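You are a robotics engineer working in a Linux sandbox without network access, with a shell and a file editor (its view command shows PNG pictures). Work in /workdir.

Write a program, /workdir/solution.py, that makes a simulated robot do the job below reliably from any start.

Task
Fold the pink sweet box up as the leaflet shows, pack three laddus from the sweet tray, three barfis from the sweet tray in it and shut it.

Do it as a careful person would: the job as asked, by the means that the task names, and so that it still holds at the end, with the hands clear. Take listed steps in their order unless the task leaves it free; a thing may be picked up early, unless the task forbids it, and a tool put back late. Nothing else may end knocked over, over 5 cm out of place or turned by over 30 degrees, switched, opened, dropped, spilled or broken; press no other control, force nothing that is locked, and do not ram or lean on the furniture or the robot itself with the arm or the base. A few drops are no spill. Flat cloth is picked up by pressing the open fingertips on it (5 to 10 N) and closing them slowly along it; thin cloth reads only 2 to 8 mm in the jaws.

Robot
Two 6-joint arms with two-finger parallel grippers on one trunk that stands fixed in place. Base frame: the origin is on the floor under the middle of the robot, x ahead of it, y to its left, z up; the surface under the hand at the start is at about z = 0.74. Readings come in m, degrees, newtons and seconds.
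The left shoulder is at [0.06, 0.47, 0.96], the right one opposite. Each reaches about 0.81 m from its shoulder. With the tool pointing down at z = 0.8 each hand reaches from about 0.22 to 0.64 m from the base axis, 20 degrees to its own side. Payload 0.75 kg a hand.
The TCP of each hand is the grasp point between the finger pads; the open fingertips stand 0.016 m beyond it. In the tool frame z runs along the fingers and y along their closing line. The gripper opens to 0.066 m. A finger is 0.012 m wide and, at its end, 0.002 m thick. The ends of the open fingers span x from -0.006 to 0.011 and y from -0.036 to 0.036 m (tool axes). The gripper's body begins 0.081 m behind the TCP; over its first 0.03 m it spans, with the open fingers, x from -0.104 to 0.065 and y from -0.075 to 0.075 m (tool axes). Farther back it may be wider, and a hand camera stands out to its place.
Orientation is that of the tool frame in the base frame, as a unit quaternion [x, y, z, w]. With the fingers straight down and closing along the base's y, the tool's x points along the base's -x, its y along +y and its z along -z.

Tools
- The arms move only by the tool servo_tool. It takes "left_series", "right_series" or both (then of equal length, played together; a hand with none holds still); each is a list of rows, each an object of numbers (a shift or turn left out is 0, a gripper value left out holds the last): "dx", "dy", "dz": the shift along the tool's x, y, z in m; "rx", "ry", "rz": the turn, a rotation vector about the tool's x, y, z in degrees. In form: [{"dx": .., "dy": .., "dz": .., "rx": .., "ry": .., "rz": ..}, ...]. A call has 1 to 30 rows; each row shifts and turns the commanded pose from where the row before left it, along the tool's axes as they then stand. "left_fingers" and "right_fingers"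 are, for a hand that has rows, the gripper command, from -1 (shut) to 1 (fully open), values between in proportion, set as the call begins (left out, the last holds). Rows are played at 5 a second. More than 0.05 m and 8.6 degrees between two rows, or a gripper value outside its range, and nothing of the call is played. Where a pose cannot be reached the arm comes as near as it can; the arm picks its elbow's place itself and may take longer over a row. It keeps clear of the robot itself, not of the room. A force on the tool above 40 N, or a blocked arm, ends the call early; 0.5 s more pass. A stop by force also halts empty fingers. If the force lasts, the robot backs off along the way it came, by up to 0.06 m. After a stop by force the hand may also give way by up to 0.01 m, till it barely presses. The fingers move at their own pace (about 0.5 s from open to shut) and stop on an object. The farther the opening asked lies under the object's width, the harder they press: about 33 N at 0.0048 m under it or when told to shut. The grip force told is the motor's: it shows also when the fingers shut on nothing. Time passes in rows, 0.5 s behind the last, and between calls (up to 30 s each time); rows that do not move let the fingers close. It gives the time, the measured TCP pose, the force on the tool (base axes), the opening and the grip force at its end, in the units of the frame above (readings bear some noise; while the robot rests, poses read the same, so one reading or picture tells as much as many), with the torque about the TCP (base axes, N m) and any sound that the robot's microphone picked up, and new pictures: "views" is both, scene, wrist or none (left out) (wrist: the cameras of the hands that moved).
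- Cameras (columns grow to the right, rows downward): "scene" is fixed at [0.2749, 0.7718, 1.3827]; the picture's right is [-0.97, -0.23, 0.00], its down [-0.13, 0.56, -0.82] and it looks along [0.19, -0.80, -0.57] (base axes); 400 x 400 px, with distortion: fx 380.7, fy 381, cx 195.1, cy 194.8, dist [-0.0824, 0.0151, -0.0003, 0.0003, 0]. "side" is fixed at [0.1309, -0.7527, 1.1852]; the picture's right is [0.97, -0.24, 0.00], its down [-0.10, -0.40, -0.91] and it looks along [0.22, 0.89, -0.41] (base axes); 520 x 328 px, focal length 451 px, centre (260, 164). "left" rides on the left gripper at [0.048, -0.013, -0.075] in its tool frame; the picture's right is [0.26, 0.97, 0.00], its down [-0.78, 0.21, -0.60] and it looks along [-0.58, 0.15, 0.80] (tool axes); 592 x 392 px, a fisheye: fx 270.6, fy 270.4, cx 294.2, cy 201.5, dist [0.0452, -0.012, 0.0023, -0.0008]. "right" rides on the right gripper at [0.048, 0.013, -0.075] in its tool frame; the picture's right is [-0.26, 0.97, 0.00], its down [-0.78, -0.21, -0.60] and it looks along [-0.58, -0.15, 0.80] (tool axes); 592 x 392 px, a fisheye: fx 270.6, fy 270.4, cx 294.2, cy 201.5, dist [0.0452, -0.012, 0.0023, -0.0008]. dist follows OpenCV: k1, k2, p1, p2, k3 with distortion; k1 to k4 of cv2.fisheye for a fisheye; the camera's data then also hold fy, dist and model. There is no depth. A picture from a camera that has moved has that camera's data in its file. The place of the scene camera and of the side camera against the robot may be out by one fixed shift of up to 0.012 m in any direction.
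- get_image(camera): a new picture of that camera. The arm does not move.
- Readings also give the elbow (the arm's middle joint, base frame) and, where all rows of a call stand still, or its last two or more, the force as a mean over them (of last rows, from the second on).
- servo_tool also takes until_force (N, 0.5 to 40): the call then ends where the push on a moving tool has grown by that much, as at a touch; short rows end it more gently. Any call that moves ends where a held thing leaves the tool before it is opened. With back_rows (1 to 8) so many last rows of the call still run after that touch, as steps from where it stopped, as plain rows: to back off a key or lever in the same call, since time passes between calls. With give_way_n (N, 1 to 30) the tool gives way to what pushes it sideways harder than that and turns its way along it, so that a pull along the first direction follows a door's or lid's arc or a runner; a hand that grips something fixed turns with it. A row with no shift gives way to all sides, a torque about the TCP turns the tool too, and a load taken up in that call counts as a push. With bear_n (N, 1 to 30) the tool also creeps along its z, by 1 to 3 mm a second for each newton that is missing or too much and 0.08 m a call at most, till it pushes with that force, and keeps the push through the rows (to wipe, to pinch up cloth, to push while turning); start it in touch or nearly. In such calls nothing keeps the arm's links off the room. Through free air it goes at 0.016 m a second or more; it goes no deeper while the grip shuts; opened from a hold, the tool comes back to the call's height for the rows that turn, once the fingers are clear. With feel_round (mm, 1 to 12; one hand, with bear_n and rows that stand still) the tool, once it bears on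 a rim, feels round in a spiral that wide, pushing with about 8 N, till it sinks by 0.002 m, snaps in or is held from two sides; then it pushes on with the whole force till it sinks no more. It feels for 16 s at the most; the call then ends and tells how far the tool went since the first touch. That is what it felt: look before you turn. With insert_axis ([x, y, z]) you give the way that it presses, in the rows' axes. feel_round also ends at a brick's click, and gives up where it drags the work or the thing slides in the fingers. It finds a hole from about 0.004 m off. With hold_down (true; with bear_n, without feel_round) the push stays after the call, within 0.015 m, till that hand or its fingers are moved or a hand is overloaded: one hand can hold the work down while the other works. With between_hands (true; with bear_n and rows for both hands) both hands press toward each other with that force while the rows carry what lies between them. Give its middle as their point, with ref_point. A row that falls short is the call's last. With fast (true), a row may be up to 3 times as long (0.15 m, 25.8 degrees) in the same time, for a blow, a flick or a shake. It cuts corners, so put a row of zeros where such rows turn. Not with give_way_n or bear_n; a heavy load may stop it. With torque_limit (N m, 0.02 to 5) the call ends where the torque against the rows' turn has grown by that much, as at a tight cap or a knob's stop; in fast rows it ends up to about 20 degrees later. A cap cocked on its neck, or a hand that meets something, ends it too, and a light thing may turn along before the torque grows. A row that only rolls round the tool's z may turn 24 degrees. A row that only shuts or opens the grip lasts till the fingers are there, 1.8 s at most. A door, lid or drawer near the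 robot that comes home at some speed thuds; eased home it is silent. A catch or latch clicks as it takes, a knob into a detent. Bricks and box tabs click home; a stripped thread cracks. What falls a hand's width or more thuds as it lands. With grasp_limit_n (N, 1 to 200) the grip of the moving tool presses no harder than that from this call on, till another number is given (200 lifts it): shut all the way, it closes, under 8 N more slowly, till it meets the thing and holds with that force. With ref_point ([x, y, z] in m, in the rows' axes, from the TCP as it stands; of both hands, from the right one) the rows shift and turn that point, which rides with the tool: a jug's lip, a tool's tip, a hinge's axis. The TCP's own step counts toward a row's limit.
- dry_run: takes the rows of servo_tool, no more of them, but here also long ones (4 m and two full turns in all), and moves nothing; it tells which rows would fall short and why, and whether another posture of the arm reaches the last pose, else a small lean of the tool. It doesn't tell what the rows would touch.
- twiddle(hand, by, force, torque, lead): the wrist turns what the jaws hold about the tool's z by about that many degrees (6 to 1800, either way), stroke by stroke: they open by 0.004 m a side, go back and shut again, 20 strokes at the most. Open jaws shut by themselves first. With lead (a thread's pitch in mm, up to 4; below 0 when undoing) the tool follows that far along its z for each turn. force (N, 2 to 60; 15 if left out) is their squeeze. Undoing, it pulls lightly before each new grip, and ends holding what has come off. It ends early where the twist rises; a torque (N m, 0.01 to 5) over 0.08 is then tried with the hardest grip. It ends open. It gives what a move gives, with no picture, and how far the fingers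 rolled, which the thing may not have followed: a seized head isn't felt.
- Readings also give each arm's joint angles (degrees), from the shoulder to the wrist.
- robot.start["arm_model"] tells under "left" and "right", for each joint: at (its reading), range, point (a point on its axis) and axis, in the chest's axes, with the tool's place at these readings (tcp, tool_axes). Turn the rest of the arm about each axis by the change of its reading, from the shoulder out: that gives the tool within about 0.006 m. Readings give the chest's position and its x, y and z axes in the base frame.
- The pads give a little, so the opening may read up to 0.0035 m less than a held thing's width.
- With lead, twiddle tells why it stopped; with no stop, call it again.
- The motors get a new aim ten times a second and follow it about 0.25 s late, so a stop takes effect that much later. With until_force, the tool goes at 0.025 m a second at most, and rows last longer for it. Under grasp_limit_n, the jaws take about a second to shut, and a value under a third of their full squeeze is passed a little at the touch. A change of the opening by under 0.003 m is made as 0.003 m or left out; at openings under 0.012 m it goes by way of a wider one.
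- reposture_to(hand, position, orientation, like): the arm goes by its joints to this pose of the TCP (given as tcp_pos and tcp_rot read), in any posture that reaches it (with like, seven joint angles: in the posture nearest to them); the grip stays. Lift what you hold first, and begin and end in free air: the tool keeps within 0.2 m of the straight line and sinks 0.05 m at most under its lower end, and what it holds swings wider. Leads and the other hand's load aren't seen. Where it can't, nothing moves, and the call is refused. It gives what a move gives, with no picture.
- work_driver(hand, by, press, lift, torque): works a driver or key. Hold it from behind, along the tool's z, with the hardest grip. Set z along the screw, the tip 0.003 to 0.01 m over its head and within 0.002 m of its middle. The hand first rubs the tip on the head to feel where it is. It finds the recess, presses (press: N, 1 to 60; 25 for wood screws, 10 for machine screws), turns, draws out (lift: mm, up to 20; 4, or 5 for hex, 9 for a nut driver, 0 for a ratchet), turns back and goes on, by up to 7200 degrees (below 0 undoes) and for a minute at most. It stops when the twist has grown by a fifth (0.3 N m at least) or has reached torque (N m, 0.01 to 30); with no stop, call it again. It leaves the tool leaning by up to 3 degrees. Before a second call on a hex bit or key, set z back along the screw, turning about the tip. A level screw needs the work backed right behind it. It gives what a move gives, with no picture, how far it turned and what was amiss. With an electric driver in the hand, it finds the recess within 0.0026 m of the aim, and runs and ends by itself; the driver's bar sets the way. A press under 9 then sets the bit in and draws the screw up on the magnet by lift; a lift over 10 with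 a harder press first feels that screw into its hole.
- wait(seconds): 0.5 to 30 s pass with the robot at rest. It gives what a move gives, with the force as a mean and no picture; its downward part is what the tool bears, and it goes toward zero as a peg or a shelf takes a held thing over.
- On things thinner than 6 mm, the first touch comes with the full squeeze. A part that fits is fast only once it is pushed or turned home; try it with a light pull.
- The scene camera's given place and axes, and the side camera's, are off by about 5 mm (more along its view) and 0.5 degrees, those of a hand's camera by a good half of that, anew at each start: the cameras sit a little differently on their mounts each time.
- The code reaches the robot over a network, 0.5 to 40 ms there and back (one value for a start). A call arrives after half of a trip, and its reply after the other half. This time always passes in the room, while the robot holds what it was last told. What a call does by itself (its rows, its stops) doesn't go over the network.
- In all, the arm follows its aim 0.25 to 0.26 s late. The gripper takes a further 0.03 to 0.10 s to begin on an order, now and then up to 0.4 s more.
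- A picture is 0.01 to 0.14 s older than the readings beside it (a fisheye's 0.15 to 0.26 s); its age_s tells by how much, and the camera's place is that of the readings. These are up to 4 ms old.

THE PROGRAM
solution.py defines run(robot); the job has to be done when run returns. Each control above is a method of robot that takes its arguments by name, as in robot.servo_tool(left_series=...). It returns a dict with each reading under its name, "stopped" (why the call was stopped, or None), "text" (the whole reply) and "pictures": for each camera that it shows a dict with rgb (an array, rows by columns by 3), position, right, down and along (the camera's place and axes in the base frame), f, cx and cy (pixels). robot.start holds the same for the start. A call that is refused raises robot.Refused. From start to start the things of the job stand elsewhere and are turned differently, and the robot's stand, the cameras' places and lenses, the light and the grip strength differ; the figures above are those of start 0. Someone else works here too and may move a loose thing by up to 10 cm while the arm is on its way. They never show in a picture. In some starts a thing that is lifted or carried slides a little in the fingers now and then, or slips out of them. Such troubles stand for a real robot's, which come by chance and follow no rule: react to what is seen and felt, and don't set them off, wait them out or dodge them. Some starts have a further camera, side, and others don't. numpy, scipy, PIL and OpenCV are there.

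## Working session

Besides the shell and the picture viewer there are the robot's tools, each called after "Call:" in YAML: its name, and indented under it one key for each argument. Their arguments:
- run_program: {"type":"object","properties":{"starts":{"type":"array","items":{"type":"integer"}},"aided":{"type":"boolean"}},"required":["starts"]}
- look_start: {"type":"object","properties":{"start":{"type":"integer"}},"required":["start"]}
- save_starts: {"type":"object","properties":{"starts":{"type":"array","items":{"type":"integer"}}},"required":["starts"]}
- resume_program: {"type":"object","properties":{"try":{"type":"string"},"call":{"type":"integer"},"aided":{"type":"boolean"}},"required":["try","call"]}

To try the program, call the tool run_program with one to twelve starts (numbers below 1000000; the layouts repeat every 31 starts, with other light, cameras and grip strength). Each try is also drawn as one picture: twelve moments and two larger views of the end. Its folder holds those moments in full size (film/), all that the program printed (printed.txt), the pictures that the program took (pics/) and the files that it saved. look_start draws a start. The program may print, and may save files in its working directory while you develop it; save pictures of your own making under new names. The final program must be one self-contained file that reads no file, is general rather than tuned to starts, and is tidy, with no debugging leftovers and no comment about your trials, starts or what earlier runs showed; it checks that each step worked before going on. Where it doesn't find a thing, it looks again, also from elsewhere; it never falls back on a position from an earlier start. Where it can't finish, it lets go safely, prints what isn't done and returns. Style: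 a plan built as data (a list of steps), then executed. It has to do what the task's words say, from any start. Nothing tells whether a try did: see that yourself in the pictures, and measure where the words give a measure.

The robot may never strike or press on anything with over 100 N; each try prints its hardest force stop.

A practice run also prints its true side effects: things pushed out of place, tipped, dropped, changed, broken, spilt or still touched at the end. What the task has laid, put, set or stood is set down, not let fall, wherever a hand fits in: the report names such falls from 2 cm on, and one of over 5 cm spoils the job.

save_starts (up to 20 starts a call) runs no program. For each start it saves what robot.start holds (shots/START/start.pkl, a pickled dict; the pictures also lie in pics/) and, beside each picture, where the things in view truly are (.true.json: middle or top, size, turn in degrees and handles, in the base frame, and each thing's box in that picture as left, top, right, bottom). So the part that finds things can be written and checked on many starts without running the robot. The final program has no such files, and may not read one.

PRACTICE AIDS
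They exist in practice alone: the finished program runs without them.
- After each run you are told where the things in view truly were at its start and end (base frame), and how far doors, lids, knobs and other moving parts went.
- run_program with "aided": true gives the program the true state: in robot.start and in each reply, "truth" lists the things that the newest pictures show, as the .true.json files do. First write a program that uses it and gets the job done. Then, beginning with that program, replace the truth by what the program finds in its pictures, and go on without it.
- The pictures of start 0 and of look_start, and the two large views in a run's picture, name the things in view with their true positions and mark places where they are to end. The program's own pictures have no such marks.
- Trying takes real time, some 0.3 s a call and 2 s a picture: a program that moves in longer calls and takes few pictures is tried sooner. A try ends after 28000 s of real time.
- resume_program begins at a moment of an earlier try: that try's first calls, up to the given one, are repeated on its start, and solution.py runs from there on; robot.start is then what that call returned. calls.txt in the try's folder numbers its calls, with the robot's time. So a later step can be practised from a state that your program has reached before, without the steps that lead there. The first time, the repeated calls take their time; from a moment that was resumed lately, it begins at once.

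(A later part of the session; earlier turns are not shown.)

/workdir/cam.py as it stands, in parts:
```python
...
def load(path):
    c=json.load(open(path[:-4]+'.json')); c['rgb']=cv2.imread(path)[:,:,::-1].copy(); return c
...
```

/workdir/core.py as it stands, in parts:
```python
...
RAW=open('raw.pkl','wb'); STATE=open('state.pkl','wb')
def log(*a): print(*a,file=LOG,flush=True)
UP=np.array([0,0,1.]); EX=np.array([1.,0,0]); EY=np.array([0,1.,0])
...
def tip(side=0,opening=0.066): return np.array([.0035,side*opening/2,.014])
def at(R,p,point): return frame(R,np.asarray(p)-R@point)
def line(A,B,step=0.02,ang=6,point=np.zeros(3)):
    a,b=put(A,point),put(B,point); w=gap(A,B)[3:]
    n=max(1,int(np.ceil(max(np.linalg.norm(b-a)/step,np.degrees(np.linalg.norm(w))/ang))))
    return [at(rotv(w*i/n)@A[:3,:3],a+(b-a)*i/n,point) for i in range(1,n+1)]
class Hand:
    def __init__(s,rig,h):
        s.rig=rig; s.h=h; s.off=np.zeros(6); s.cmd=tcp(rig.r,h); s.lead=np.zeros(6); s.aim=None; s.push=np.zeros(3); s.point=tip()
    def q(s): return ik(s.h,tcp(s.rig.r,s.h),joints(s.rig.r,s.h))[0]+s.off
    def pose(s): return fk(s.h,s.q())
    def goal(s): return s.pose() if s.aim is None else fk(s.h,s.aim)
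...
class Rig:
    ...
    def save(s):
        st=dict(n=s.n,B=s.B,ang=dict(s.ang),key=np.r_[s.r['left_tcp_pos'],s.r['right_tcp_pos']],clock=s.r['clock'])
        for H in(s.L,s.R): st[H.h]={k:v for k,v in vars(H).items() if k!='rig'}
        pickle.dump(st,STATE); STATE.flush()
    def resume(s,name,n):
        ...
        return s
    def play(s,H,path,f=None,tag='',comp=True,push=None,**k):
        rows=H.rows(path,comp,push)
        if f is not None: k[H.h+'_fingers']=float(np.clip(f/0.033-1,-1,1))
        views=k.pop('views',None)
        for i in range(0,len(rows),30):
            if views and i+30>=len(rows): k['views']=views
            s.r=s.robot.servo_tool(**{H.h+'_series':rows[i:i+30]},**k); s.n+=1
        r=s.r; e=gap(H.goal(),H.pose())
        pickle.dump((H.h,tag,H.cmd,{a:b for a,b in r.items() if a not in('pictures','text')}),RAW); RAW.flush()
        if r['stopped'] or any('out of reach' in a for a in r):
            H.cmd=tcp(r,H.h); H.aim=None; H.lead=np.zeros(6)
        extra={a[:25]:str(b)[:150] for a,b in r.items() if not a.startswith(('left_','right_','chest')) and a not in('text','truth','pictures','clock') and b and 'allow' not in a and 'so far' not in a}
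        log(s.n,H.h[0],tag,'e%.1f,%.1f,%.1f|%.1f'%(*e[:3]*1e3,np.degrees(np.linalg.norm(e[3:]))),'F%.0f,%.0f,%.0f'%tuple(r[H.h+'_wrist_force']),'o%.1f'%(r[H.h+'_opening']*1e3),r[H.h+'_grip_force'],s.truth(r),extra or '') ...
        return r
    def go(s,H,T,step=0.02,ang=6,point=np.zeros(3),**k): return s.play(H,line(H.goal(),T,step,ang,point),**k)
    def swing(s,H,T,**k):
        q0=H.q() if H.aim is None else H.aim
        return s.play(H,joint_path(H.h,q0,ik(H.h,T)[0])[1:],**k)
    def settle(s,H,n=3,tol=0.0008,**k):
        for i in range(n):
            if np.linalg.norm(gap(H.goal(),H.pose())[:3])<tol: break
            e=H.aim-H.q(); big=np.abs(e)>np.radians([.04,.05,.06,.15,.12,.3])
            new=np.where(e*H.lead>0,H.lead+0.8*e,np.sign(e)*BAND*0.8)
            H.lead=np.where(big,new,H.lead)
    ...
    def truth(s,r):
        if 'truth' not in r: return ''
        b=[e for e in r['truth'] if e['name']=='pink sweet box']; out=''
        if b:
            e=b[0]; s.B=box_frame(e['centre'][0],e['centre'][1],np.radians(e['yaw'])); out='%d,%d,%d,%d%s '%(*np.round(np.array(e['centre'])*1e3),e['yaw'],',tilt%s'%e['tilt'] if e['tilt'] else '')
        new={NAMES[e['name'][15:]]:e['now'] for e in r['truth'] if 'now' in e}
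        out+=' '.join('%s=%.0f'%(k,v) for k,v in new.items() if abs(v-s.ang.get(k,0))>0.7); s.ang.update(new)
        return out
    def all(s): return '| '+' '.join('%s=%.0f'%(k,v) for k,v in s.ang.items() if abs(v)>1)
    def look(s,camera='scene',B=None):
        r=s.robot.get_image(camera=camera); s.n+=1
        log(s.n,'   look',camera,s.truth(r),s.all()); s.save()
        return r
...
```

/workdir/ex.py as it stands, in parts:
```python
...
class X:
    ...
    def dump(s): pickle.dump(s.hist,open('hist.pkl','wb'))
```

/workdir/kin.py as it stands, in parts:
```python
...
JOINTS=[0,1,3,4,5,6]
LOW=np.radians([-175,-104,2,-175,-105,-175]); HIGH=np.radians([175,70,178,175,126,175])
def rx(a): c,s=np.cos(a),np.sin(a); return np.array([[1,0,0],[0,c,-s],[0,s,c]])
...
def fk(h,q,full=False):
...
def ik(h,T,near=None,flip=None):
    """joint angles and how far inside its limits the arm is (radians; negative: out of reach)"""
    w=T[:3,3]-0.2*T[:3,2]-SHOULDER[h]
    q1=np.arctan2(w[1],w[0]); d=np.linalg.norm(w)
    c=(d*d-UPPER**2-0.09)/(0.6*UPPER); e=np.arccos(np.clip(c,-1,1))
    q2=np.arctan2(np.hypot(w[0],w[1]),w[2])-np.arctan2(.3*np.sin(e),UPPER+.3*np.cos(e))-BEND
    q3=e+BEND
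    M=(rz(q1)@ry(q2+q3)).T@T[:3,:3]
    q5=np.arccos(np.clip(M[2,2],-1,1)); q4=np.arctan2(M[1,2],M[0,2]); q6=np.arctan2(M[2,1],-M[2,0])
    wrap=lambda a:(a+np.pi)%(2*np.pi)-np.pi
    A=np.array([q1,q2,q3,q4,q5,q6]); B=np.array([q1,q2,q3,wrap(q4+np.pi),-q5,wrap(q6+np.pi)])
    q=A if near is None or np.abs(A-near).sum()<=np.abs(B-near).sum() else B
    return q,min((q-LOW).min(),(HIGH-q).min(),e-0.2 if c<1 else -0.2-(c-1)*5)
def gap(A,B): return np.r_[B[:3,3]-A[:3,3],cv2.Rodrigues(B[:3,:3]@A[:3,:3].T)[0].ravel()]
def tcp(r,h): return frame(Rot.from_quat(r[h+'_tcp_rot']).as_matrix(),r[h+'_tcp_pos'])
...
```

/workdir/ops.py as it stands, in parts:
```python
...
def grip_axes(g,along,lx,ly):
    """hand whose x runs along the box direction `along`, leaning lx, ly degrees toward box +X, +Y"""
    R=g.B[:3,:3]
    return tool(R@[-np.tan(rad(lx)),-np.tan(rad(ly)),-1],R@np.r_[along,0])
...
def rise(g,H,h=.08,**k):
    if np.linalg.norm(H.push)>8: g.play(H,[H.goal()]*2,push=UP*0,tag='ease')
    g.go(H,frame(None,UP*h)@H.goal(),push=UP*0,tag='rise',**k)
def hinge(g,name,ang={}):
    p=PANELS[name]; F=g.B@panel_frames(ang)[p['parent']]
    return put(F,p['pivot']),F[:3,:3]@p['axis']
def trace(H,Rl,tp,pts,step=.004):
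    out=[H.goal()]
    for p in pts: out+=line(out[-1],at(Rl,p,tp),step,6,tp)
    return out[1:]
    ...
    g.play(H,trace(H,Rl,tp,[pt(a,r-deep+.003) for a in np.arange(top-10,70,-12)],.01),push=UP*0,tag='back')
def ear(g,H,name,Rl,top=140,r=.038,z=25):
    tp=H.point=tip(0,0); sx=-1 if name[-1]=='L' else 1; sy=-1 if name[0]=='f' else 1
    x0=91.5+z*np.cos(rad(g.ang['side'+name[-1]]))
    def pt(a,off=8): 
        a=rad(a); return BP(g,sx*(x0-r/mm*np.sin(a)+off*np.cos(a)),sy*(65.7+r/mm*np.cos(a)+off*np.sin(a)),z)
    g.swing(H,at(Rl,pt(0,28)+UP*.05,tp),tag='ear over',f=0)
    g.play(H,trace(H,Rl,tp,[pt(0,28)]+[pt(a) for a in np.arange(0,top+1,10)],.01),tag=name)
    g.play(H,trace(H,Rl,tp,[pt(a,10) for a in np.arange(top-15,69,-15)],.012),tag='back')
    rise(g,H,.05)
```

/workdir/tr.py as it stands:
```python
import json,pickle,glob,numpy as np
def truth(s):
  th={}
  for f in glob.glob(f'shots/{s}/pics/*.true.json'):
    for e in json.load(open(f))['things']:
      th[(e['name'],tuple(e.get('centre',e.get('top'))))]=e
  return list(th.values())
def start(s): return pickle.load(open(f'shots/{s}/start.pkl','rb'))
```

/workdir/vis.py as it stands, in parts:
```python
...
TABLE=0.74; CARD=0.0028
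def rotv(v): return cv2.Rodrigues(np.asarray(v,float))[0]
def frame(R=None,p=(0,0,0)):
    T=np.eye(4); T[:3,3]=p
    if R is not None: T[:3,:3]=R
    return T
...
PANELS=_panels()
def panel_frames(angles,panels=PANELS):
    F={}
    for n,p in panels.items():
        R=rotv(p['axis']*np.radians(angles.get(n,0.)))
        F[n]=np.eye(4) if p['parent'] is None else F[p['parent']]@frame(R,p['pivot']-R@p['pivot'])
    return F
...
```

```bash
cd /workdir && cat lay.py && python3 lay.py | head -40
```

```text
from tr import *
from vis import *
import cam
ims=[]
for s in range(31):
    c=cam.load(f'shots/{s}/pics/000_scene.png')
    im=cam.ortho(c,0.05,0.80,-0.55,0.70,0.74,0.004).copy()
    th=truth(s)
    px=lambda p:(int((0.70-p[1])/0.004),int((0.80-p[0])/0.004))
    for x in (0.2,0.4,0.6): cv2.line(im,px((x,.7)),px((x,-.55)),(0,255,255),1)
    cv2.line(im,px((0.05,0)),px((.8,0)),(0,255,255),1)
    cv2.putText(im,str(s),(3,14),0,0.5,(255,255,0),1)
    ims.append(im)
    if not [e for e in th if e['name']=='sweet tray']: print(s,'no tray',[(e['name'],e['centre']) for e in th if e['name'] in('laddu','pink sweet box')]); continue
    t=[e for e in th if e['name']=='sweet tray'][0]; b=[e for e in th if e['name']=='pink sweet box'][0]
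    a=np.radians(t['yaw']); R=np.array([[np.cos(a),-np.sin(a)],[np.sin(a),np.cos(a)]])
    C=np.array([[1,1],[1,-1],[-1,-1],[-1,1]])*np.array(t['size'][:2])/2@R.T+t['centre'][:2]
    k=C[:,1].argmax()
    print(s,b['centre'][:2],b['yaw'],'tray',t['centre'][:2],t['yaw'],'leftmost',C[k].round(2),[ (e['name'],e.get('centre',[0,0])[:2]) for e in th if not e['name'].startswith(('pink','laddu','barfi','sweet tray'))])
ims.append(ims[0]*0);ims+= [ims[0]*0]*3
cam.save('v/a.png',np.vstack([np.hstack(ims[i:i+5]) for i in range(0,35,5)]))
0 [0.381, 0.105] -58.0 tray [0.387, -0.186] 93.0 leftmost [ 0.51 -0.09] []
1 [0.369, 0.205] -86.0 tray [0.489, -0.051] 121.0 leftmost [0.55 0.09] []
2 no tray [('pink sweet box', [0.403, 0.171, 0.741]), ('laddu', [0.553, -0.127, 0.76]), ('laddu', [0.527, -0.197, 0.76]), ('laddu', [0.501, -0.268, 0.76])]
3 [0.38, 0.217] -98.0 tray [0.408, -0.024] 86.0 leftmost [0.29 0.07] []
4 [0.465, 0.113] -7.0 tray [0.494, -0.183] -106.0 leftmost [ 0.4  -0.07] []
5 [0.36, 0.084] -68.0 tray [0.446, -0.255] 13.0 leftmost [ 0.5  -0.11] []
6 [0.378, 0.214] -104.0 tray [0.466, -0.107] 100.0 leftmost [ 0.57 -0.  ] []
7 no tray [('pink sweet box', [0.358, 0.209, 0.741]), ('laddu', [0.521, -0.16, 0.76]), ('laddu', [0.586, -0.197, 0.76]), ('laddu', [0.456, -0.122, 0.76])]
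8 no tray [('pink sweet box', [0.32, 0.178, 0.741]), ('laddu', [0.49, -0.004, 0.76]), ('laddu', [0.473, -0.077, 0.76]), ('laddu', [0.456, -0.15, 0.76])]
9 [0.355, 0.147] -82.0 tray [0.445, -0.128] 146.0 leftmost [0.44 0.02] []
10 no tray [('pink sweet box', [0.422, 0.165, 0.741]), ('laddu', [0.446, -0.203, 0.76]), ('laddu', [0.499, -0.15, 0.76]), ('laddu', [0.552, -0.097, 0.76])]
11 [0.427, 0.224] 12.0 tray [0.378, -0.135] 98.0 leftmost [ 0.49 -0.03] []
12 [0.322, 0.218] 7.0 tray [0.374, -0.134] 117.0 leftmost [ 0.45 -0.  ] []
13 [0.427, 0.261] -31.0 tray [0.41, -0.062] -47.0 leftmost [0.44 0.09] []
14 [0.311, 0.193] -58.0 tray [0.364, -0.149] 167.0 leftmost [ 0.31 -0.01] []
15 no tray [('pink sweet box', [0.358, 0.226, 0.741]), ('laddu', [0.469, -0.077, 0.76]), ('laddu', [0.321, -0.097, 0.76]), ('laddu', [0.395, -0.087, 0.76])]
16 [0.32, 0.212] 49.0 tray [0.399, -0.188] 18.0 leftmost [ 0.44 -0.04] []
17 [0.327, 0.087] -89.0 tray [0.378, -0.186] -63.0 leftmost [ 0.45 -0.05] []
18 [0.361, 0.283] -69.0 tray [0.419, -0.071] -54.0 leftmost [0.47 0.07] []
19 no tray [('pink sweet box', [0.411, 0.232, 0.741]), ('laddu', [0.543, -0.045, 0.76]), ('laddu', [0.468, -0.039, 0.76]), ('laddu', [0.393, -0.033, 0.76])]
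20 no tray [('pink sweet box', [0.337, 0.192, 0.741]), ('laddu', [0.405, -0.083, 0.76]), ('laddu', [0.525, -0.173, 0.76]), ('laddu', [0.465, -0.128, 0.76])]
21 [0.35, 0.176] -77.0 tray [0.376, -0.076] -83.0 leftmost [0.49 0.02] []
22 [0.366, 0.217] -110.0 tray [0.433, -0.144] -16.0 leftmost [ 0.39 -0.  ] []
23 [0.317, 0.177] -97.0 tray [0.481, -0.117] -177.0 leftmost [0.56 0.01] []
24 [0.324, 0.179] -59.0 tray [0.43, -0.142] 105.0 leftmost [ 0.53 -0.03] []
25 [0.335, 0.29] -118.0 tray [0.437, -0.094] -36.0 leftmost [0.44 0.06] []
26 no tray [('pink sweet box', [0.314, 0.106, 0.741]), ('laddu', [0.43, -0.344, 0.76]), ('laddu', [0.426, -0.194, 0.76]), ('laddu', [0.428, -0.269, 0.76])]
27 [0.342, 0.12] -67.0 tray [0.497, -0.161] 32.0 leftmost [ 0.5  -0.01] []
28 no tray [('pink sweet box', [0.336, 0.144, 0.741]), ('laddu', [0.384, -0.082, 0.76]), ('laddu', [0.458, -0.098, 0.76]), ('laddu', [0.531, -0.113, 0.76])]
29 [0.321, 0.131] -88.0 tray [0.453, -0.167] -164.0 leftmost [ 0.5  -0.02] []
30 [0.412, 0.204] -14.0 tray [0.447, -0.131] -52.0 leftmost [0.49 0.01] []
```

View /workdir/v/a.png

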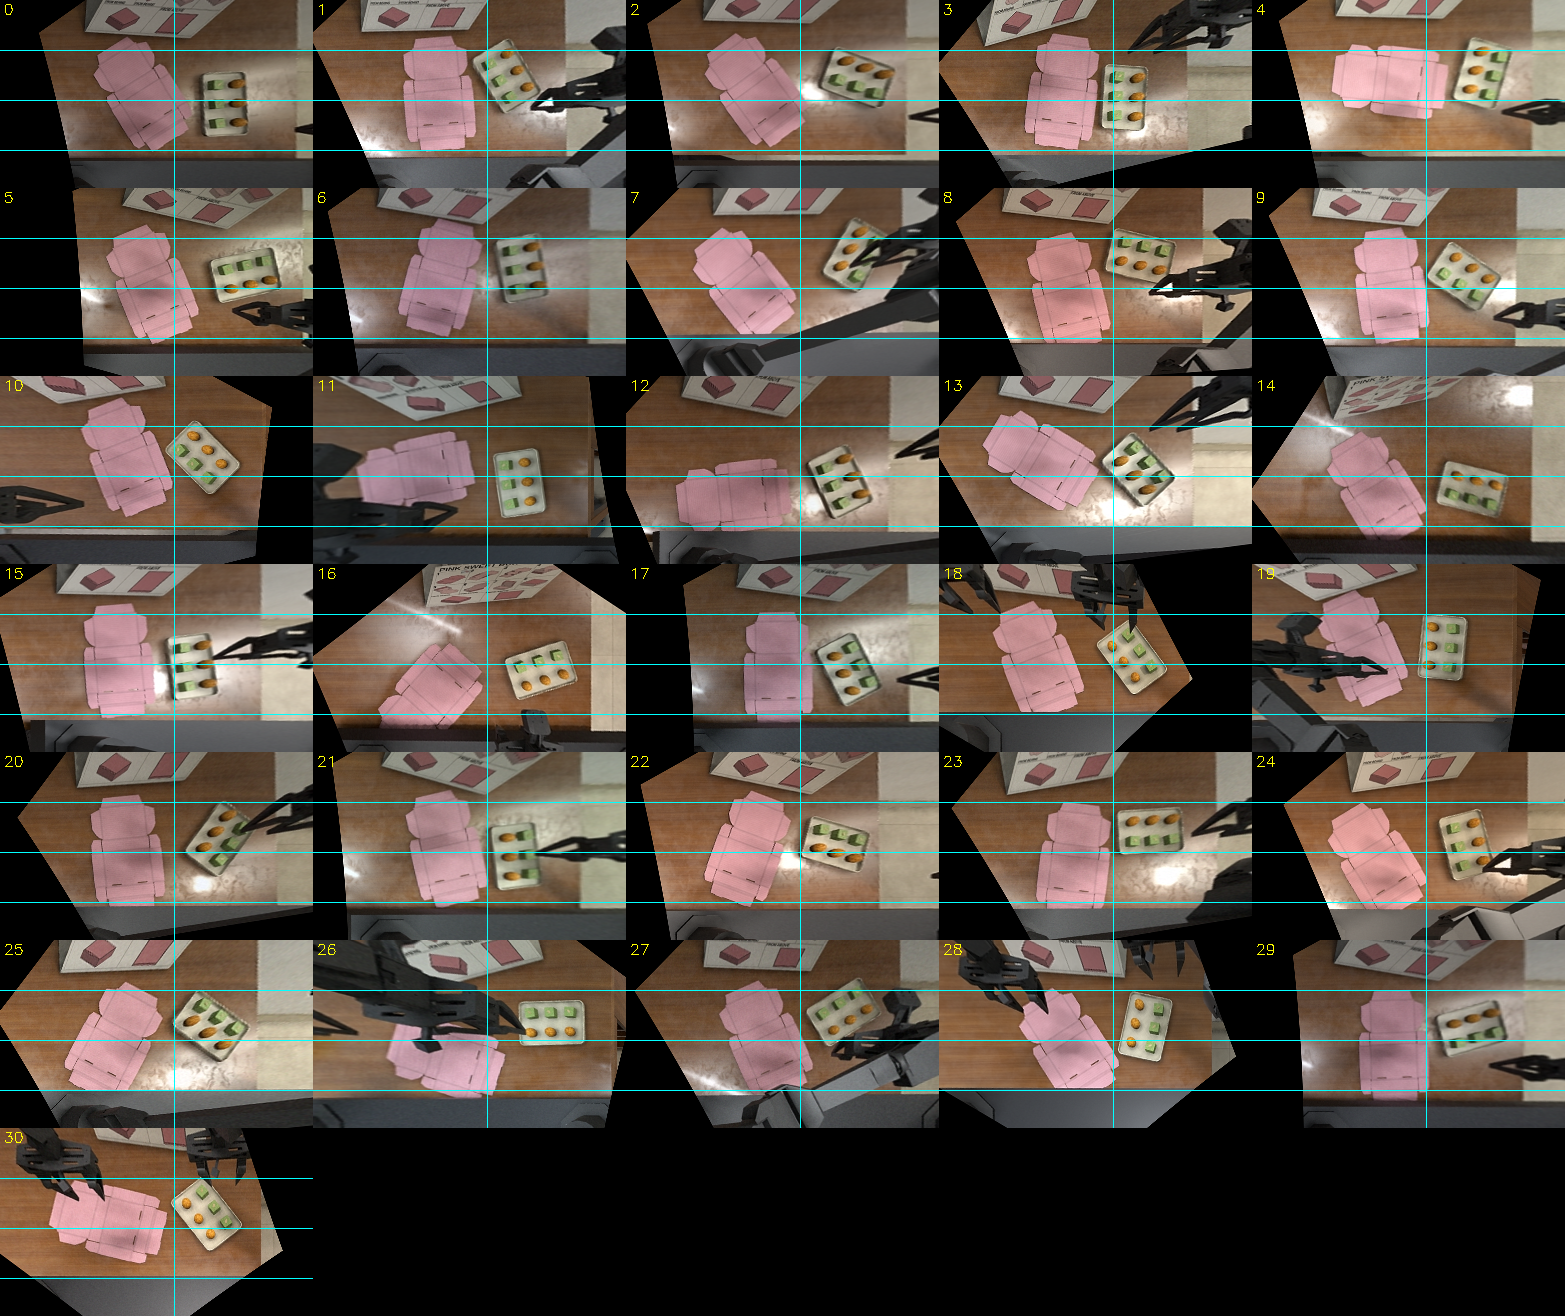

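```bash
cd /workdir && python3 - <<'E'
s=open('core.py').read()
s=s.replace("""    def all(s):""","""    def wait(s,t,tag='wait'):
        s.r=s.robot.wait(seconds=t); s.n+=1; log(s.n,tag,t,s.truth(s.r)); s.save()
    def all(s):""")
open('core.py','w').write(s)
s=open('ops.py').read()
s=s[:s.index('def ear(')]
s+='''
def finger_points(w,sides=(-1,1),top=.075):
    h=np.arange(0,top,.002); P=[]
    for sd in sides:
        for y in(w/2+0*h,w/2+.003+h*.39):
            for k in(0,.5,1): P.append(np.c_[(-.0015-.40*h)*(1-k)+k*(.0085+.28*h),sd*y,.014-h])
    return np.concatenate(P)
def touch(g,name,ang,xy,Rl,tp,P,face=-1,off=0):
    """pose with the tip over the point xy (mm, blank) of the panel, moved along the normal till the fingers touch that face"""
    F=g.B@panel_frames(ang)[name]; T=at(Rl,put(F,[xy[0]*mm,xy[1]*mm,0]),tp)
    Q=put(inv(F)@T,P); a=PANELS[name]['poly'][:,:2]; t=np.roll(a,-1,0)-a; n=np.c_[t[:,1],-t[:,0]]
    ins=((Q[:,:2]@n.T-(a*n).sum(1))<0).all(1)
    d=CARD/2-(Q[ins,2]*face).min() if ins.any() else CARD/2
    return frame(None,F[:3,2]*face*(d+off))@T
def dense(H,Ts,step=.01,tp=None):
    out=[H.goal()]
    for T in Ts: out+=line(out[-1],T,step,6,H.point)
    return out[1:]
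def ear(g,H,name,lean0=30,lean1=5,top=150,r=38,z=13,hold=8,along=(0,1)):
    tp=H.point=tip(0,0); sx=-1 if name[-1]=='L' else 1; sy=-1 if name[0]=='f' else 1
    side='side'+name[-1]; s0=g.ang[side]; P=finger_points(0)
    def pose(a,off=0):
        Rl=grip_axes(g,along,sx*np.interp(a,[50,110],[lean0,lean1]),0)
        s=s0+np.interp(a,[0,50,90,150],[0,3,0,-10])
        return touch(g,name,{side:s,name:a},(sx*(91.5+z),sy*(65.7+r)),Rl,tp,P,off=off)
    g.swing(H,frame(None,UP*.06)@pose(0,.025),tag='ear over',f=0)
    g.play(H,dense(H,[pose(0,.012)]),tag='ear down')
    for A in((0,15,30,45),(60,75,90),(105,120,135,top)):
        g.play(H,dense(H,[pose(a) for a in A]),tag=name)
    if hold: g.wait(hold)
    g.play(H,dense(H,[pose(a,.003) for a in np.arange(top-15,69,-15)],.012),tag='back')
    rise(g,H,.06)
'''
open('ops.py','w').write(s)
E
cat > solution.py <<'E'
import sys; sys.path.insert(0,'/workdir')
from ops import *
def run(robot):
    g=Rig(robot).resume('020_start0',13); L,R=g.L,g.R; H=L
    X,Y=g.B[:3,0],g.B[:3,1]; o=-X; Rl=H.goal()[:3,:3]; tp=H.point
    log(inv(g.B)[:3,:3]@Rl)
    c,ax=hinge(g,'sideL'); pt=lambda a,r,t=.0014:c+rotv(ax*rad(a))@(o*r-UP*t)
    g.wait(12)
    g.play(H,trace(H,Rl,tp,[pt(a,.038) for a in np.arange(125,64,-12)],.01),push=UP*0,tag='back')
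    rise(g,H,.06)
    al=(0,np.sign(Rl[:,0]@Y))
    ear(g,L,'fearL',along=al); g.look('left')
    ear(g,L,'bearL',along=al,r=34); g.look('left'); g.look('scene')
E
tail -30 runs/020_start0/calls.txt | head -5; head -16 runs/020_start0/log.txt
```

```text
16 28.8 s get_image
17 30.1 s servo_tool
18 35.2 s servo_tool
19 37.1 s servo_tool
20 38.4 s servo_tool
resumed 3 6.0 6.0 [ 0.   0.   0.   0.1 -0.1 -0.1]
4 l over e1.5,-1.8,3.7|0.5 F2,-2,-2 o40.0 0.0 382,107,741,-58  
5 l down e-1.5,-1.7,-0.1|0.4 F-0,-0,2 o40.0 0.2 382,107,741,-58  
6 l press e-1.1,-2.2,-0.3|0.4 F1,-1,8 o40.0 0.1 382,107,741,-58  
7 l meet e-0.8,-3.4,-0.0|0.7 F-6,10,6 o41.4 4.4 382,107,741,-58  
8 l push e-0.9,-3.3,-0.0|0.5 F-4,6,1 o41.1 3.1 382,107,741,-58  
edge at [-134.1   -2.7   -1.1]
9 l arc e0.5,0.1,1.0|0.6 F-5,10,2 o41.4 4.6 382,107,741,-58 sideL=42 
10 l behind e1.0,-3.0,1.0|0.4 F0,-0,0 o40.0 0.2 382,107,741,-58 sideL=17 
11 l meet e-0.1,-2.4,0.8|0.5 F-1,2,1 o40.0 0.1 382,107,741,-58  
12 l up e0.1,-2.4,1.8|0.5 F-4,5,2 o40.7 1.5 383,107,741,-58 sideL=83 
13 l over e0.0,-2.2,1.7|0.6 F-4,6,7 o40.3 1.4 383,107,741,-58 sideL=136 bearL=-2 fearL=-2 
14 l back e0.5,-2.9,1.9|0.6 F2,-2,-2 o40.0 0.3 383,107,741,-58 sideL=83 bearL=-1 fearL=-1 
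15 l rise e0.7,-0.6,2.8|0.6 F0,0,-2 o40.0 0.1 383,107,741,-58 sideL=68 
16    look scene 383,107,741,-58  | sideL=68 bearL=-1 fearL=-1
17 l ear over e2.4,-2.1,3.5|0.9 F0,-2,-2 o0.0 25.5 383,107,741,-58  
```

Call:
resume_program:
  try: "020_start0"
  call: 13
  aided: true

```text
start 0: the program ran to its end; ended at 84 s after 22 calls; force stops 0; side effects: sweet box is still touched; picture: runs/022_start0/film.png
truly, at the start (base frame, m): pink sweet box middle [0.381, 0.105, 0.741], turned -58.0 degrees; laddu middle [0.314, -0.228, 0.76], turned -97.0 degrees; pink sweet box inside top [0.383, 0.106, 0.743], turned -58.0 degrees; laddu middle [0.464, -0.22, 0.76], turned -177.0 degrees; laddu middle [0.389, -0.224, 0.76], turned -137.0 degrees; barfi middle [0.46, -0.144, 0.754], turned 89.0 degrees; barfi middle [0.385, -0.148, 0.754], turned 94.0 degrees; barfi middle [0.31, -0.152, 0.754], turned 99.0 degrees; sweet tray middle [0.387, -0.186, 0.747], turned 93.0 degrees; pink sweet box front wall middle [0.304, 0.056, 0.741], turned to -0.0 degrees (shut 90.0, open 0.0); pink sweet box wall top middle [0.282, 0.043, 0.741], turned to -0.0 degrees (shut 90.0, open 0.0); pink sweet box inner wall middle [0.26, 0.029, 0.741], turned to 0.0 degrees (shut 90.0, open 0.0); pink sweet box left front ear middle [0.241, 0.152, 0.741], turned to -0.0 degrees (shut 90.0, open 0.0); pink sweet box left side middle [0.321, 0.202, 0.741], turned to 0.0 degrees (shut 90.0, open 0.0); pink sweet box right front ear middle [0.362, -0.041, 0.741], turned to -0.0 degrees (shut 90.0, open 0.0); pink sweet box right side middle [0.442, 0.008, 0.741], turned to 0.0 degrees (shut 90.0, open 0.0)
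truly, at the end (base frame, m): pink sweet box middle [0.397, 0.094, 0.741], turned -50.0 degrees; laddu middle [0.314, -0.228, 0.76], turned -97.0 degrees; pink sweet box inside top [0.399, 0.095, 0.743], turned -50.0 degrees; laddu middle [0.464, -0.22, 0.76], turned -177.0 degrees; laddu middle [0.389, -0.224, 0.76], turned -137.0 degrees; barfi middle [0.46, -0.144, 0.754], turned 89.0 degrees; barfi middle [0.385, -0.148, 0.754], turned 94.0 degrees; barfi middle [0.31, -0.152, 0.754], turned 99.0 degrees; pink sweet box left back ear middle [0.404, 0.192, 0.769], turned to 87.0 degrees (shut 90.0, open 0.0); pink sweet box right side middle [0.47, 0.006, 0.742], turned to 0.1 degrees (shut 90.0, open 0.0); pink sweet box front wall middle [0.327, 0.035, 0.742], turned to 0.1 degrees (shut 90.0, open 0.0); pink sweet box back wall middle [0.468, 0.152, 0.741], turned to 0.0 degrees (shut 90.0, open 0.0); pink sweet box wall top middle [0.307, 0.019, 0.742], turned to 0.0 degrees (shut 90.0, open 0.0); pink sweet box right front ear middle [0.397, -0.054, 0.742], turned to 0.0 degrees (shut 90.0, open 0.0); pink sweet box left side middle [0.336, 0.168, 0.764], turned to 77.5 degrees (shut 90.0, open 0.0); pink sweet box right back ear middle [0.54, 0.064, 0.742], turned to 0.3 degrees (shut 90.0, open 0.0)
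truly, parts that move: pink sweet box front wall turns from 90 (shut) to 0 (open) degrees: -0 at the start, -0 to 0.1 on the way, 0.1 at the end; pink sweet box wall top turns from 90 (shut) to 0 (open) degrees: -0 at the start, -0 to -0 on the way, 0 at the end; pink sweet box inner wall turns from 90 (shut) to 0 (open) degrees: 0 at the start, 0 to 0.2 on the way, 0.2 at the end; pink sweet box left front ear turns from 90 (shut) to 0 (open) degrees: -0 at the start, -27.9 to -0 on the way, -8.7 at the end; pink sweet box left side turns from 90 (shut) to 0 (open) degrees: 0 at the start, 0 to 146.5 on the way, 77.5 at the end; pink sweet box right front ear turns from 90 (shut) to 0 (open) degrees: -0 at the start, -0 to -0 on the way, 0 at the end; pink sweet box right side turns from 90 (shut) to 0 (open) degrees: 0 at the start, 0 to 0.1 on the way, 0.1 at the end; pink sweet box left back ear turns from 90 (shut) to 0 (open) degrees: -2.3 at the start, -11.8 to 148.5 on the way, 87 at the end
```

```bash
cd /workdir && ./lg
```

```text
resumed 13 25.9 25.9 [ 0.2 -0.2  0.3  0.   0.2 -0.1]
[[-0.  -1.   0.1]
 [-1.   0.   0. ]
 [ 0.  -0.1 -1. ]]
14 wait 12 383,107,-58 sideL=138 bearL=-8 fearL=-8
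15 l back e1.4,-3.0,2.9|0.7 F3,-2,-2 o40.0 0.1 383,107,-58 sideL=82 bearL=-1 fearL=-1 
19 l fearL e-15.3,33.7,40.8|1.8 F-0,1,1 o0.0 25.8 383,107,-58  {'left hand out of reach, a': 'row 2 (row 2: joint 6 at its end (1 is at the shoulder); short by 0.011 m an
20 l fearL e-11.8,-6.9,5.8|1.6 F-15,16,28 o0.0 26.0 387,103,-55 sideL=138 
21 l fearL e-4.4,-7.2,0.7|0.6 F-1,-2,2 o0.0 25.8 394,98,-53 sideL=135 fearL=-3 
22 wait 8 394,98,-53 sideL=133 fearL=-1
23 l back e26.8,12.6,3.5|3.9 F6,8,5 o0.0 25.9 397,94,-50 fearL=-28 sideL=146 
25    look left 397,94,-50  | sideL=85 fearL=-9
28 l bearL e1.0,-0.5,-3.4|0.7 F-2,2,2 o0.0 25.9 397,94,-50 bearL=34 sideL=89 
29 l bearL e2.2,22.6,-6.7|15.4 F-3,2,1 o0.0 25.6 397,94,-50 bearL=37 sideL=91 {'left hand out of reach, a': "row 1 (row 1: the arm can't take that pose from this posture;
30 l bearL e1.6,-3.1,-0.2|0.8 F3,-2,-1 o0.0 25.4 397,94,-51 bearL=148 sideL=80 
31 wait 8 397,94,-51 bearL=147 sideL=78
32 l back e1.1,-3.9,-0.1|0.7 F2,-1,-2 o0.0 25.7 397,94,-50 bearL=87 
34    look left 397,94,-50  | sideL=78 bearL=87 fearL=-9
35    look scene 397,94,-50  | sideL=78 bearL=87 fearL=-9
```

```bash
cd /workdir
cat plat.py; grep -n "left hand out of reach" -m2 runs/022_start0/log.txt | cut -c1-400; python3 - <<'E'
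import pickle
s=pickle.load(open('/workdir/shots/0/start.pkl','rb'))
print(s.keys()); print(s['text'][:1500])
E
```

```text
from kin import *
import cam,sys
from cal1 import *
d='runs/013_start0/pics/'
ims=[]
B=box_frame(.381,.105,np.radians(-58))
for n in('001','003'):
    c=cam.load(d+n+'_left.png'); T,idx,r,uv,A=fit_cam(c,inv(cam_frame(c))@B)
    im=c['rgb'].astype(float); im=np.uint8(255*(im/255)**0.55).copy()
    im=cv2.resize(im,None,fx=1.5,fy=1.5)
    W=T@inv(B)
    for x,z,col in((.2,.83,(255,0,0)),(.2,.78,(0,255,0)),(.18,.74,(0,255,255)),(.2,.80,(255,255,0))):
        P=np.array([(x,y,z) for y in np.linspace(0,.3,10)])
        for u in pixels(c,put(W,P))*1.5: cv2.circle(im,tuple(np.int32(u)),2,col,-1)
    ims.append(cv2.rotate(im,cv2.ROTATE_180)[:400,100:800])
cam.save('v/a.png',np.hstack(ims))
9:18 l ear down e-0.4,10.2,52.3|1.3 F0,1,1 o0.0 26.1 383,107,741,-58  {'left hand out of reach, a': 'row 2 (row 2: joint 6 at its end (1 is at the shoulder); short by 0.011 m and 1.0 degrees)'}
10:19 l fearL e-15.3,33.7,40.8|1.8 F-0,1,1 o0.0 25.8 383,107,741,-58  {'left hand out of reach, a': 'row 2 (row 2: joint 6 at its end (1 is at the shoulder); short by 0.011 m and 1.0 degrees)'}
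dict_keys(['stopped', 'text', 'clock', 'left_tcp_pos', 'left_tcp_rot', 'left_wrist_force', 'left_wrist_torque', 'left_opening', 'left_grip_force', 'left_joint angles', 'left_elbow', 'right_tcp_pos', 'right_tcp_rot', 'right_wrist_force', 'right_wrist_torque', 'right_opening', 'right_grip_force', 'right_joint angles', 'right_elbow', 'chest position', 'chest axes', 'pictures', 'arm_model'])
clock: 0.0
left_tcp_pos: [0.2797, 0.0703, 1.057]
left_tcp_rot: [0.003, 1.0, 0.007, -0.004]
left_wrist_force: [-0.2, -0.7, 0.2]
left_wrist_torque: [0.01, 0.0, 0.02]
left_opening: 0.0659
left_grip_force: 0.0
left_joint angles: [61.2, 20.7, 0.0, 62.2, 0.1, 98.1, 60.9]
left_elbow: [0.138, 0.3281, 1.2201]
right_tcp_pos: [0.3368, -0.2465, 1.019]
right_tcp_rot: [-0.002, 1.0, -0.004, -0.004]
right_wrist_force: [0.6, 0.1, 0.1]
right_wrist_torque: [-0.01, 0.0, -0.04]
right_opening: 0.0659
right_grip_force: 0.2
right_joint angles: [38.9, 0.3, 0.0, 97.6, 0.0, 82.9, 38.7]
right_elbow: [0.1081, -0.432, 1.26]
chest position: [0.0001, 0.0001, 0.9601]
chest axes: [[1.0, 0.0, 0.0], [0.0, 1.0, 0.0], [0.0, 0.0, 1.0]]
```

```bash
cd /workdir && mkdir -p old && cp core.py ops.py kin.py old/ && python3 - <<'E'
s=open('kin.py').read()
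a=s.index("    wrap=lambda a:"); b=s.index("def gap(")
s=s[:a]+"""    q=np.array([q1,q2,q3,q4,q5,q6])
    return q,min((q-LOW).min(),(HIGH-q).min(),e-0.2 if c<1 else -0.2-(c-1)*5)
"""+s[b:]
s=s.replace("LOW=np.radians([-175,-104,2,-175,-105,-175])","LOW=np.radians([-175,-104,2,-175,5,-175])")
open('kin.py','w').write(s)
s=open('core.py').read()
a=s.index("    def play(s,H"); b=s.index("    def go(s,H")
s=s[:a]+'''    def play(s,H,path,f=None,tag='',comp=True,push=None,**k):
        return s.both({H:(path,f,push)},tag,comp,**k)
    def both(s,moves,tag='',comp=True,**k):
        rows={H:H.rows(path,comp,push) for H,(path,f,push) in moves.items()}; n=max(map(len,rows.values()))
        for H,(path,f,push) in moves.items():
            rows[H]+=[{'dx':0.}]*(n-len(rows[H]))
            if f is not None: k[H.h+'_fingers']=float(np.clip(f/0.033-1,-1,1)); H.w=f
        views=k.pop('views',None)
        for i in range(0,n,30):
            if views and i+30>=n: k['views']=views
            s.r=s.robot.servo_tool(**{H.h+'_series':rows[H][i:i+30] for H in moves},**k); s.n+=1
        r=s.r; out=[]
        for H in moves:
            e=gap(H.goal(),H.pose())
            pickle.dump((H.h,tag,H.cmd,{a:b for a,b in r.items() if a not in('pictures','text')}),RAW); RAW.flush()
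            if r['stopped'] or any('out of reach' in a for a in r):
                H.cmd=tcp(r,H.h); H.aim=None; H.lead=np.zeros(6)
            out+=[H.h[0],tag,'e%.1f,%.1f,%.1f|%.1f'%(*e[:3]*1e3,np.degrees(np.linalg.norm(e[3:]))),'F%.0f,%.0f,%.0f'%tuple(r[H.h+'_wrist_force']),'o%.1f'%(r[H.h+'_opening']*1e3),r[H.h+'_grip_force']]
        extra={a[:25]:str(b)[:150] for a,b in r.items() if not a.startswith(('left_','right_','chest')) and a not in('text','truth','pictures','clock') and b and 'allow' not in a and 'so far' not in a}
        log(s.n,*out,s.truth(r),extra or ''); s.save()
        return r
    def expect(s,B=None,**ang): pass
'''+s[b:]
s=s.replace("s.point=tip()\n","s.point=tip(); s.w=.066\n")
open('core.py','w').write(s)
E
cat > dry.py <<'E'
"""offline: runs ops kinematically and prints margins"""
import core,tr
from core import *
core.log=lambda *a:None
def _box(x,y,z,d=.012):
    g=[np.linspace(a,b,max(2,int((b-a)/d)+1)) for a,b in(x,y,z)]; P=np.array(np.meshgrid(*g)).reshape(3,-1).T
    return P[np.any([(P[:,i]==g[i][0])|(P[:,i]==g[i][-1]) for i in range(3)],0)]
BODY=np.r_[_box((-.045,.03),(-.075,.075),(-.12,-.081)),_box((-.125,-.045),(-.025,.025),(-.15,-.087)),_box((.03,.065),(-.03,.03),(-.11,-.07)),_box((-.035,.035),(-.04,.04),(-.22,-.12))]
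def fingers(w):
    h=np.arange(0,.096,.006); P=[]
    for sd in(-1,1):
        for y in(w/2+0*h,w/2+.003+np.minimum(h,.075)*.39):
            for k in(0,.5,1): P.append(np.c_[(-.0015-.40*h)*(1-k)+k*(.0085+.28*h),sd*y,.014-h])
    return np.concatenate(P),np.tile(h,12)
from scipy.spatial import cKDTree
def cloud(h,q,w):
    T,J,pt=fk(h,q,True); f,hh=fingers(w)
    arm=np.r_[np.linspace(pt[2],pt[4],12),np.linspace(pt[1],pt[2],8)]
    return put(T,BODY),put(T,f),hh,arm
def box_cloud(B,ang):
    F=panel_frames(ang); out=[]
    for n,p in PANELS.items():
        a=p['poly']; out+=[put(B@F[n],np.linspace(u,v,int(np.linalg.norm(u-v)/.006)+2)) for u,v in zip(a,np.roll(a,-1,0))]
    return np.concatenate(out)
def plat(P): return np.linalg.norm(np.c_[np.maximum(P[:,0]-.18,0),np.maximum(np.abs(P[:,2]-.804)-.031,0)],axis=1).min()
def leaf(P,foot=.62): return ((foot-P[:,0])*.94+(P[:,2]-.74)*.34).min()
class Dry(Rig):
    def __init__(s,B,ang={},start=0,quiet=False):
        class Rb: pass
        rb=Rb(); rb.start=tr.start(start); Rig.__init__(s,rb); s.B=B; s.ang={n:0. for n in PANELS}; s.ang.update(ang); s.quiet=quiet; s.stat={}
        for H in(s.L,s.R): H.aim=H.q(); H.q=(lambda H=H:H.aim)
    def save(s): pass
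    def expect(s,B=None,**ang):
        s.ang.update(ang)
        if B is not None: s.B=B
    def wait(s,t,tag=''): pass
    def look(s,*a): pass
    def settle(s,*a,**k): pass
    def both(s,moves,tag='',comp=True,**k):
        m={}; bx=cKDTree(box_cloud(s.B,s.ang))
        def low(k,v): m[k]=min(m.get(k,1e9),v)
        for H,(path,f,push) in moves.items():
            if f is not None: H.w=f
        for i in range(max(len(v[0]) for v in moves.values())):
            for H,(path,f,push) in moves.items():
                q,mg=ik(H.h,path[min(i,len(path)-1)]); low('jump',30-np.degrees(np.abs(q-H.aim).max())); H.aim=q
                for j in(1,3,5): low('q%d'%(j+1),np.degrees(min(q[j]-LOW[j],HIGH[j]-q[j])))
                low('q5',np.degrees(min(q[4]-LOW[4],HIGH[4]-q[4]))); low('q3',np.degrees(q[2]-BEND-.2))
            C={H:cloud(H.h,H.aim,H.w) for H in(s.L,s.R)}
            A,Bc=C[s.L],C[s.R]; ta=cKDTree(np.r_[A[0],A[1]]); pb=np.r_[Bc[0],Bc[1]]
            low('arms',1e3*min(ta.query(pb)[0].min(),ta.query(Bc[3])[0].min()-.035,cKDTree(pb).query(A[3])[0].min()-.035,cKDTree(A[3]).query(Bc[3])[0].min()-.07))
            for H in moves:
                b,f,hh,arm=C[H]; low('plat',1e3*plat(np.r_[b,f])); low('table',1e3*(b[:,2].min()-TABLE)); low('box',1e3*bx.query(b)[0].min()); low('leaf',1e3*leaf(np.r_[b,f]))
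        lim=dict(jump=8,q2=2,q3=3,q4=8,q5=10,q6=8,arms=20,plat=12,table=25,box=15,leaf=12)
        for k,v in m.items(): s.stat[k]=min(s.stat.get(k,1e9),v-lim[k])
        bad={k:round(v) for k,v in m.items() if v<lim[k]}
        if bad and not s.quiet: print('  ',''.join(H.h[0] for H in moves),tag,bad)
        return s.r
    def put(s,H,T,w=None):
        H.aim=ik(H.h,T)[0]
        if w is not None: H.w=w
    def score(s): return min(s.stat.items(),key=lambda kv:kv[1])
E
```

```text
(no output)
```

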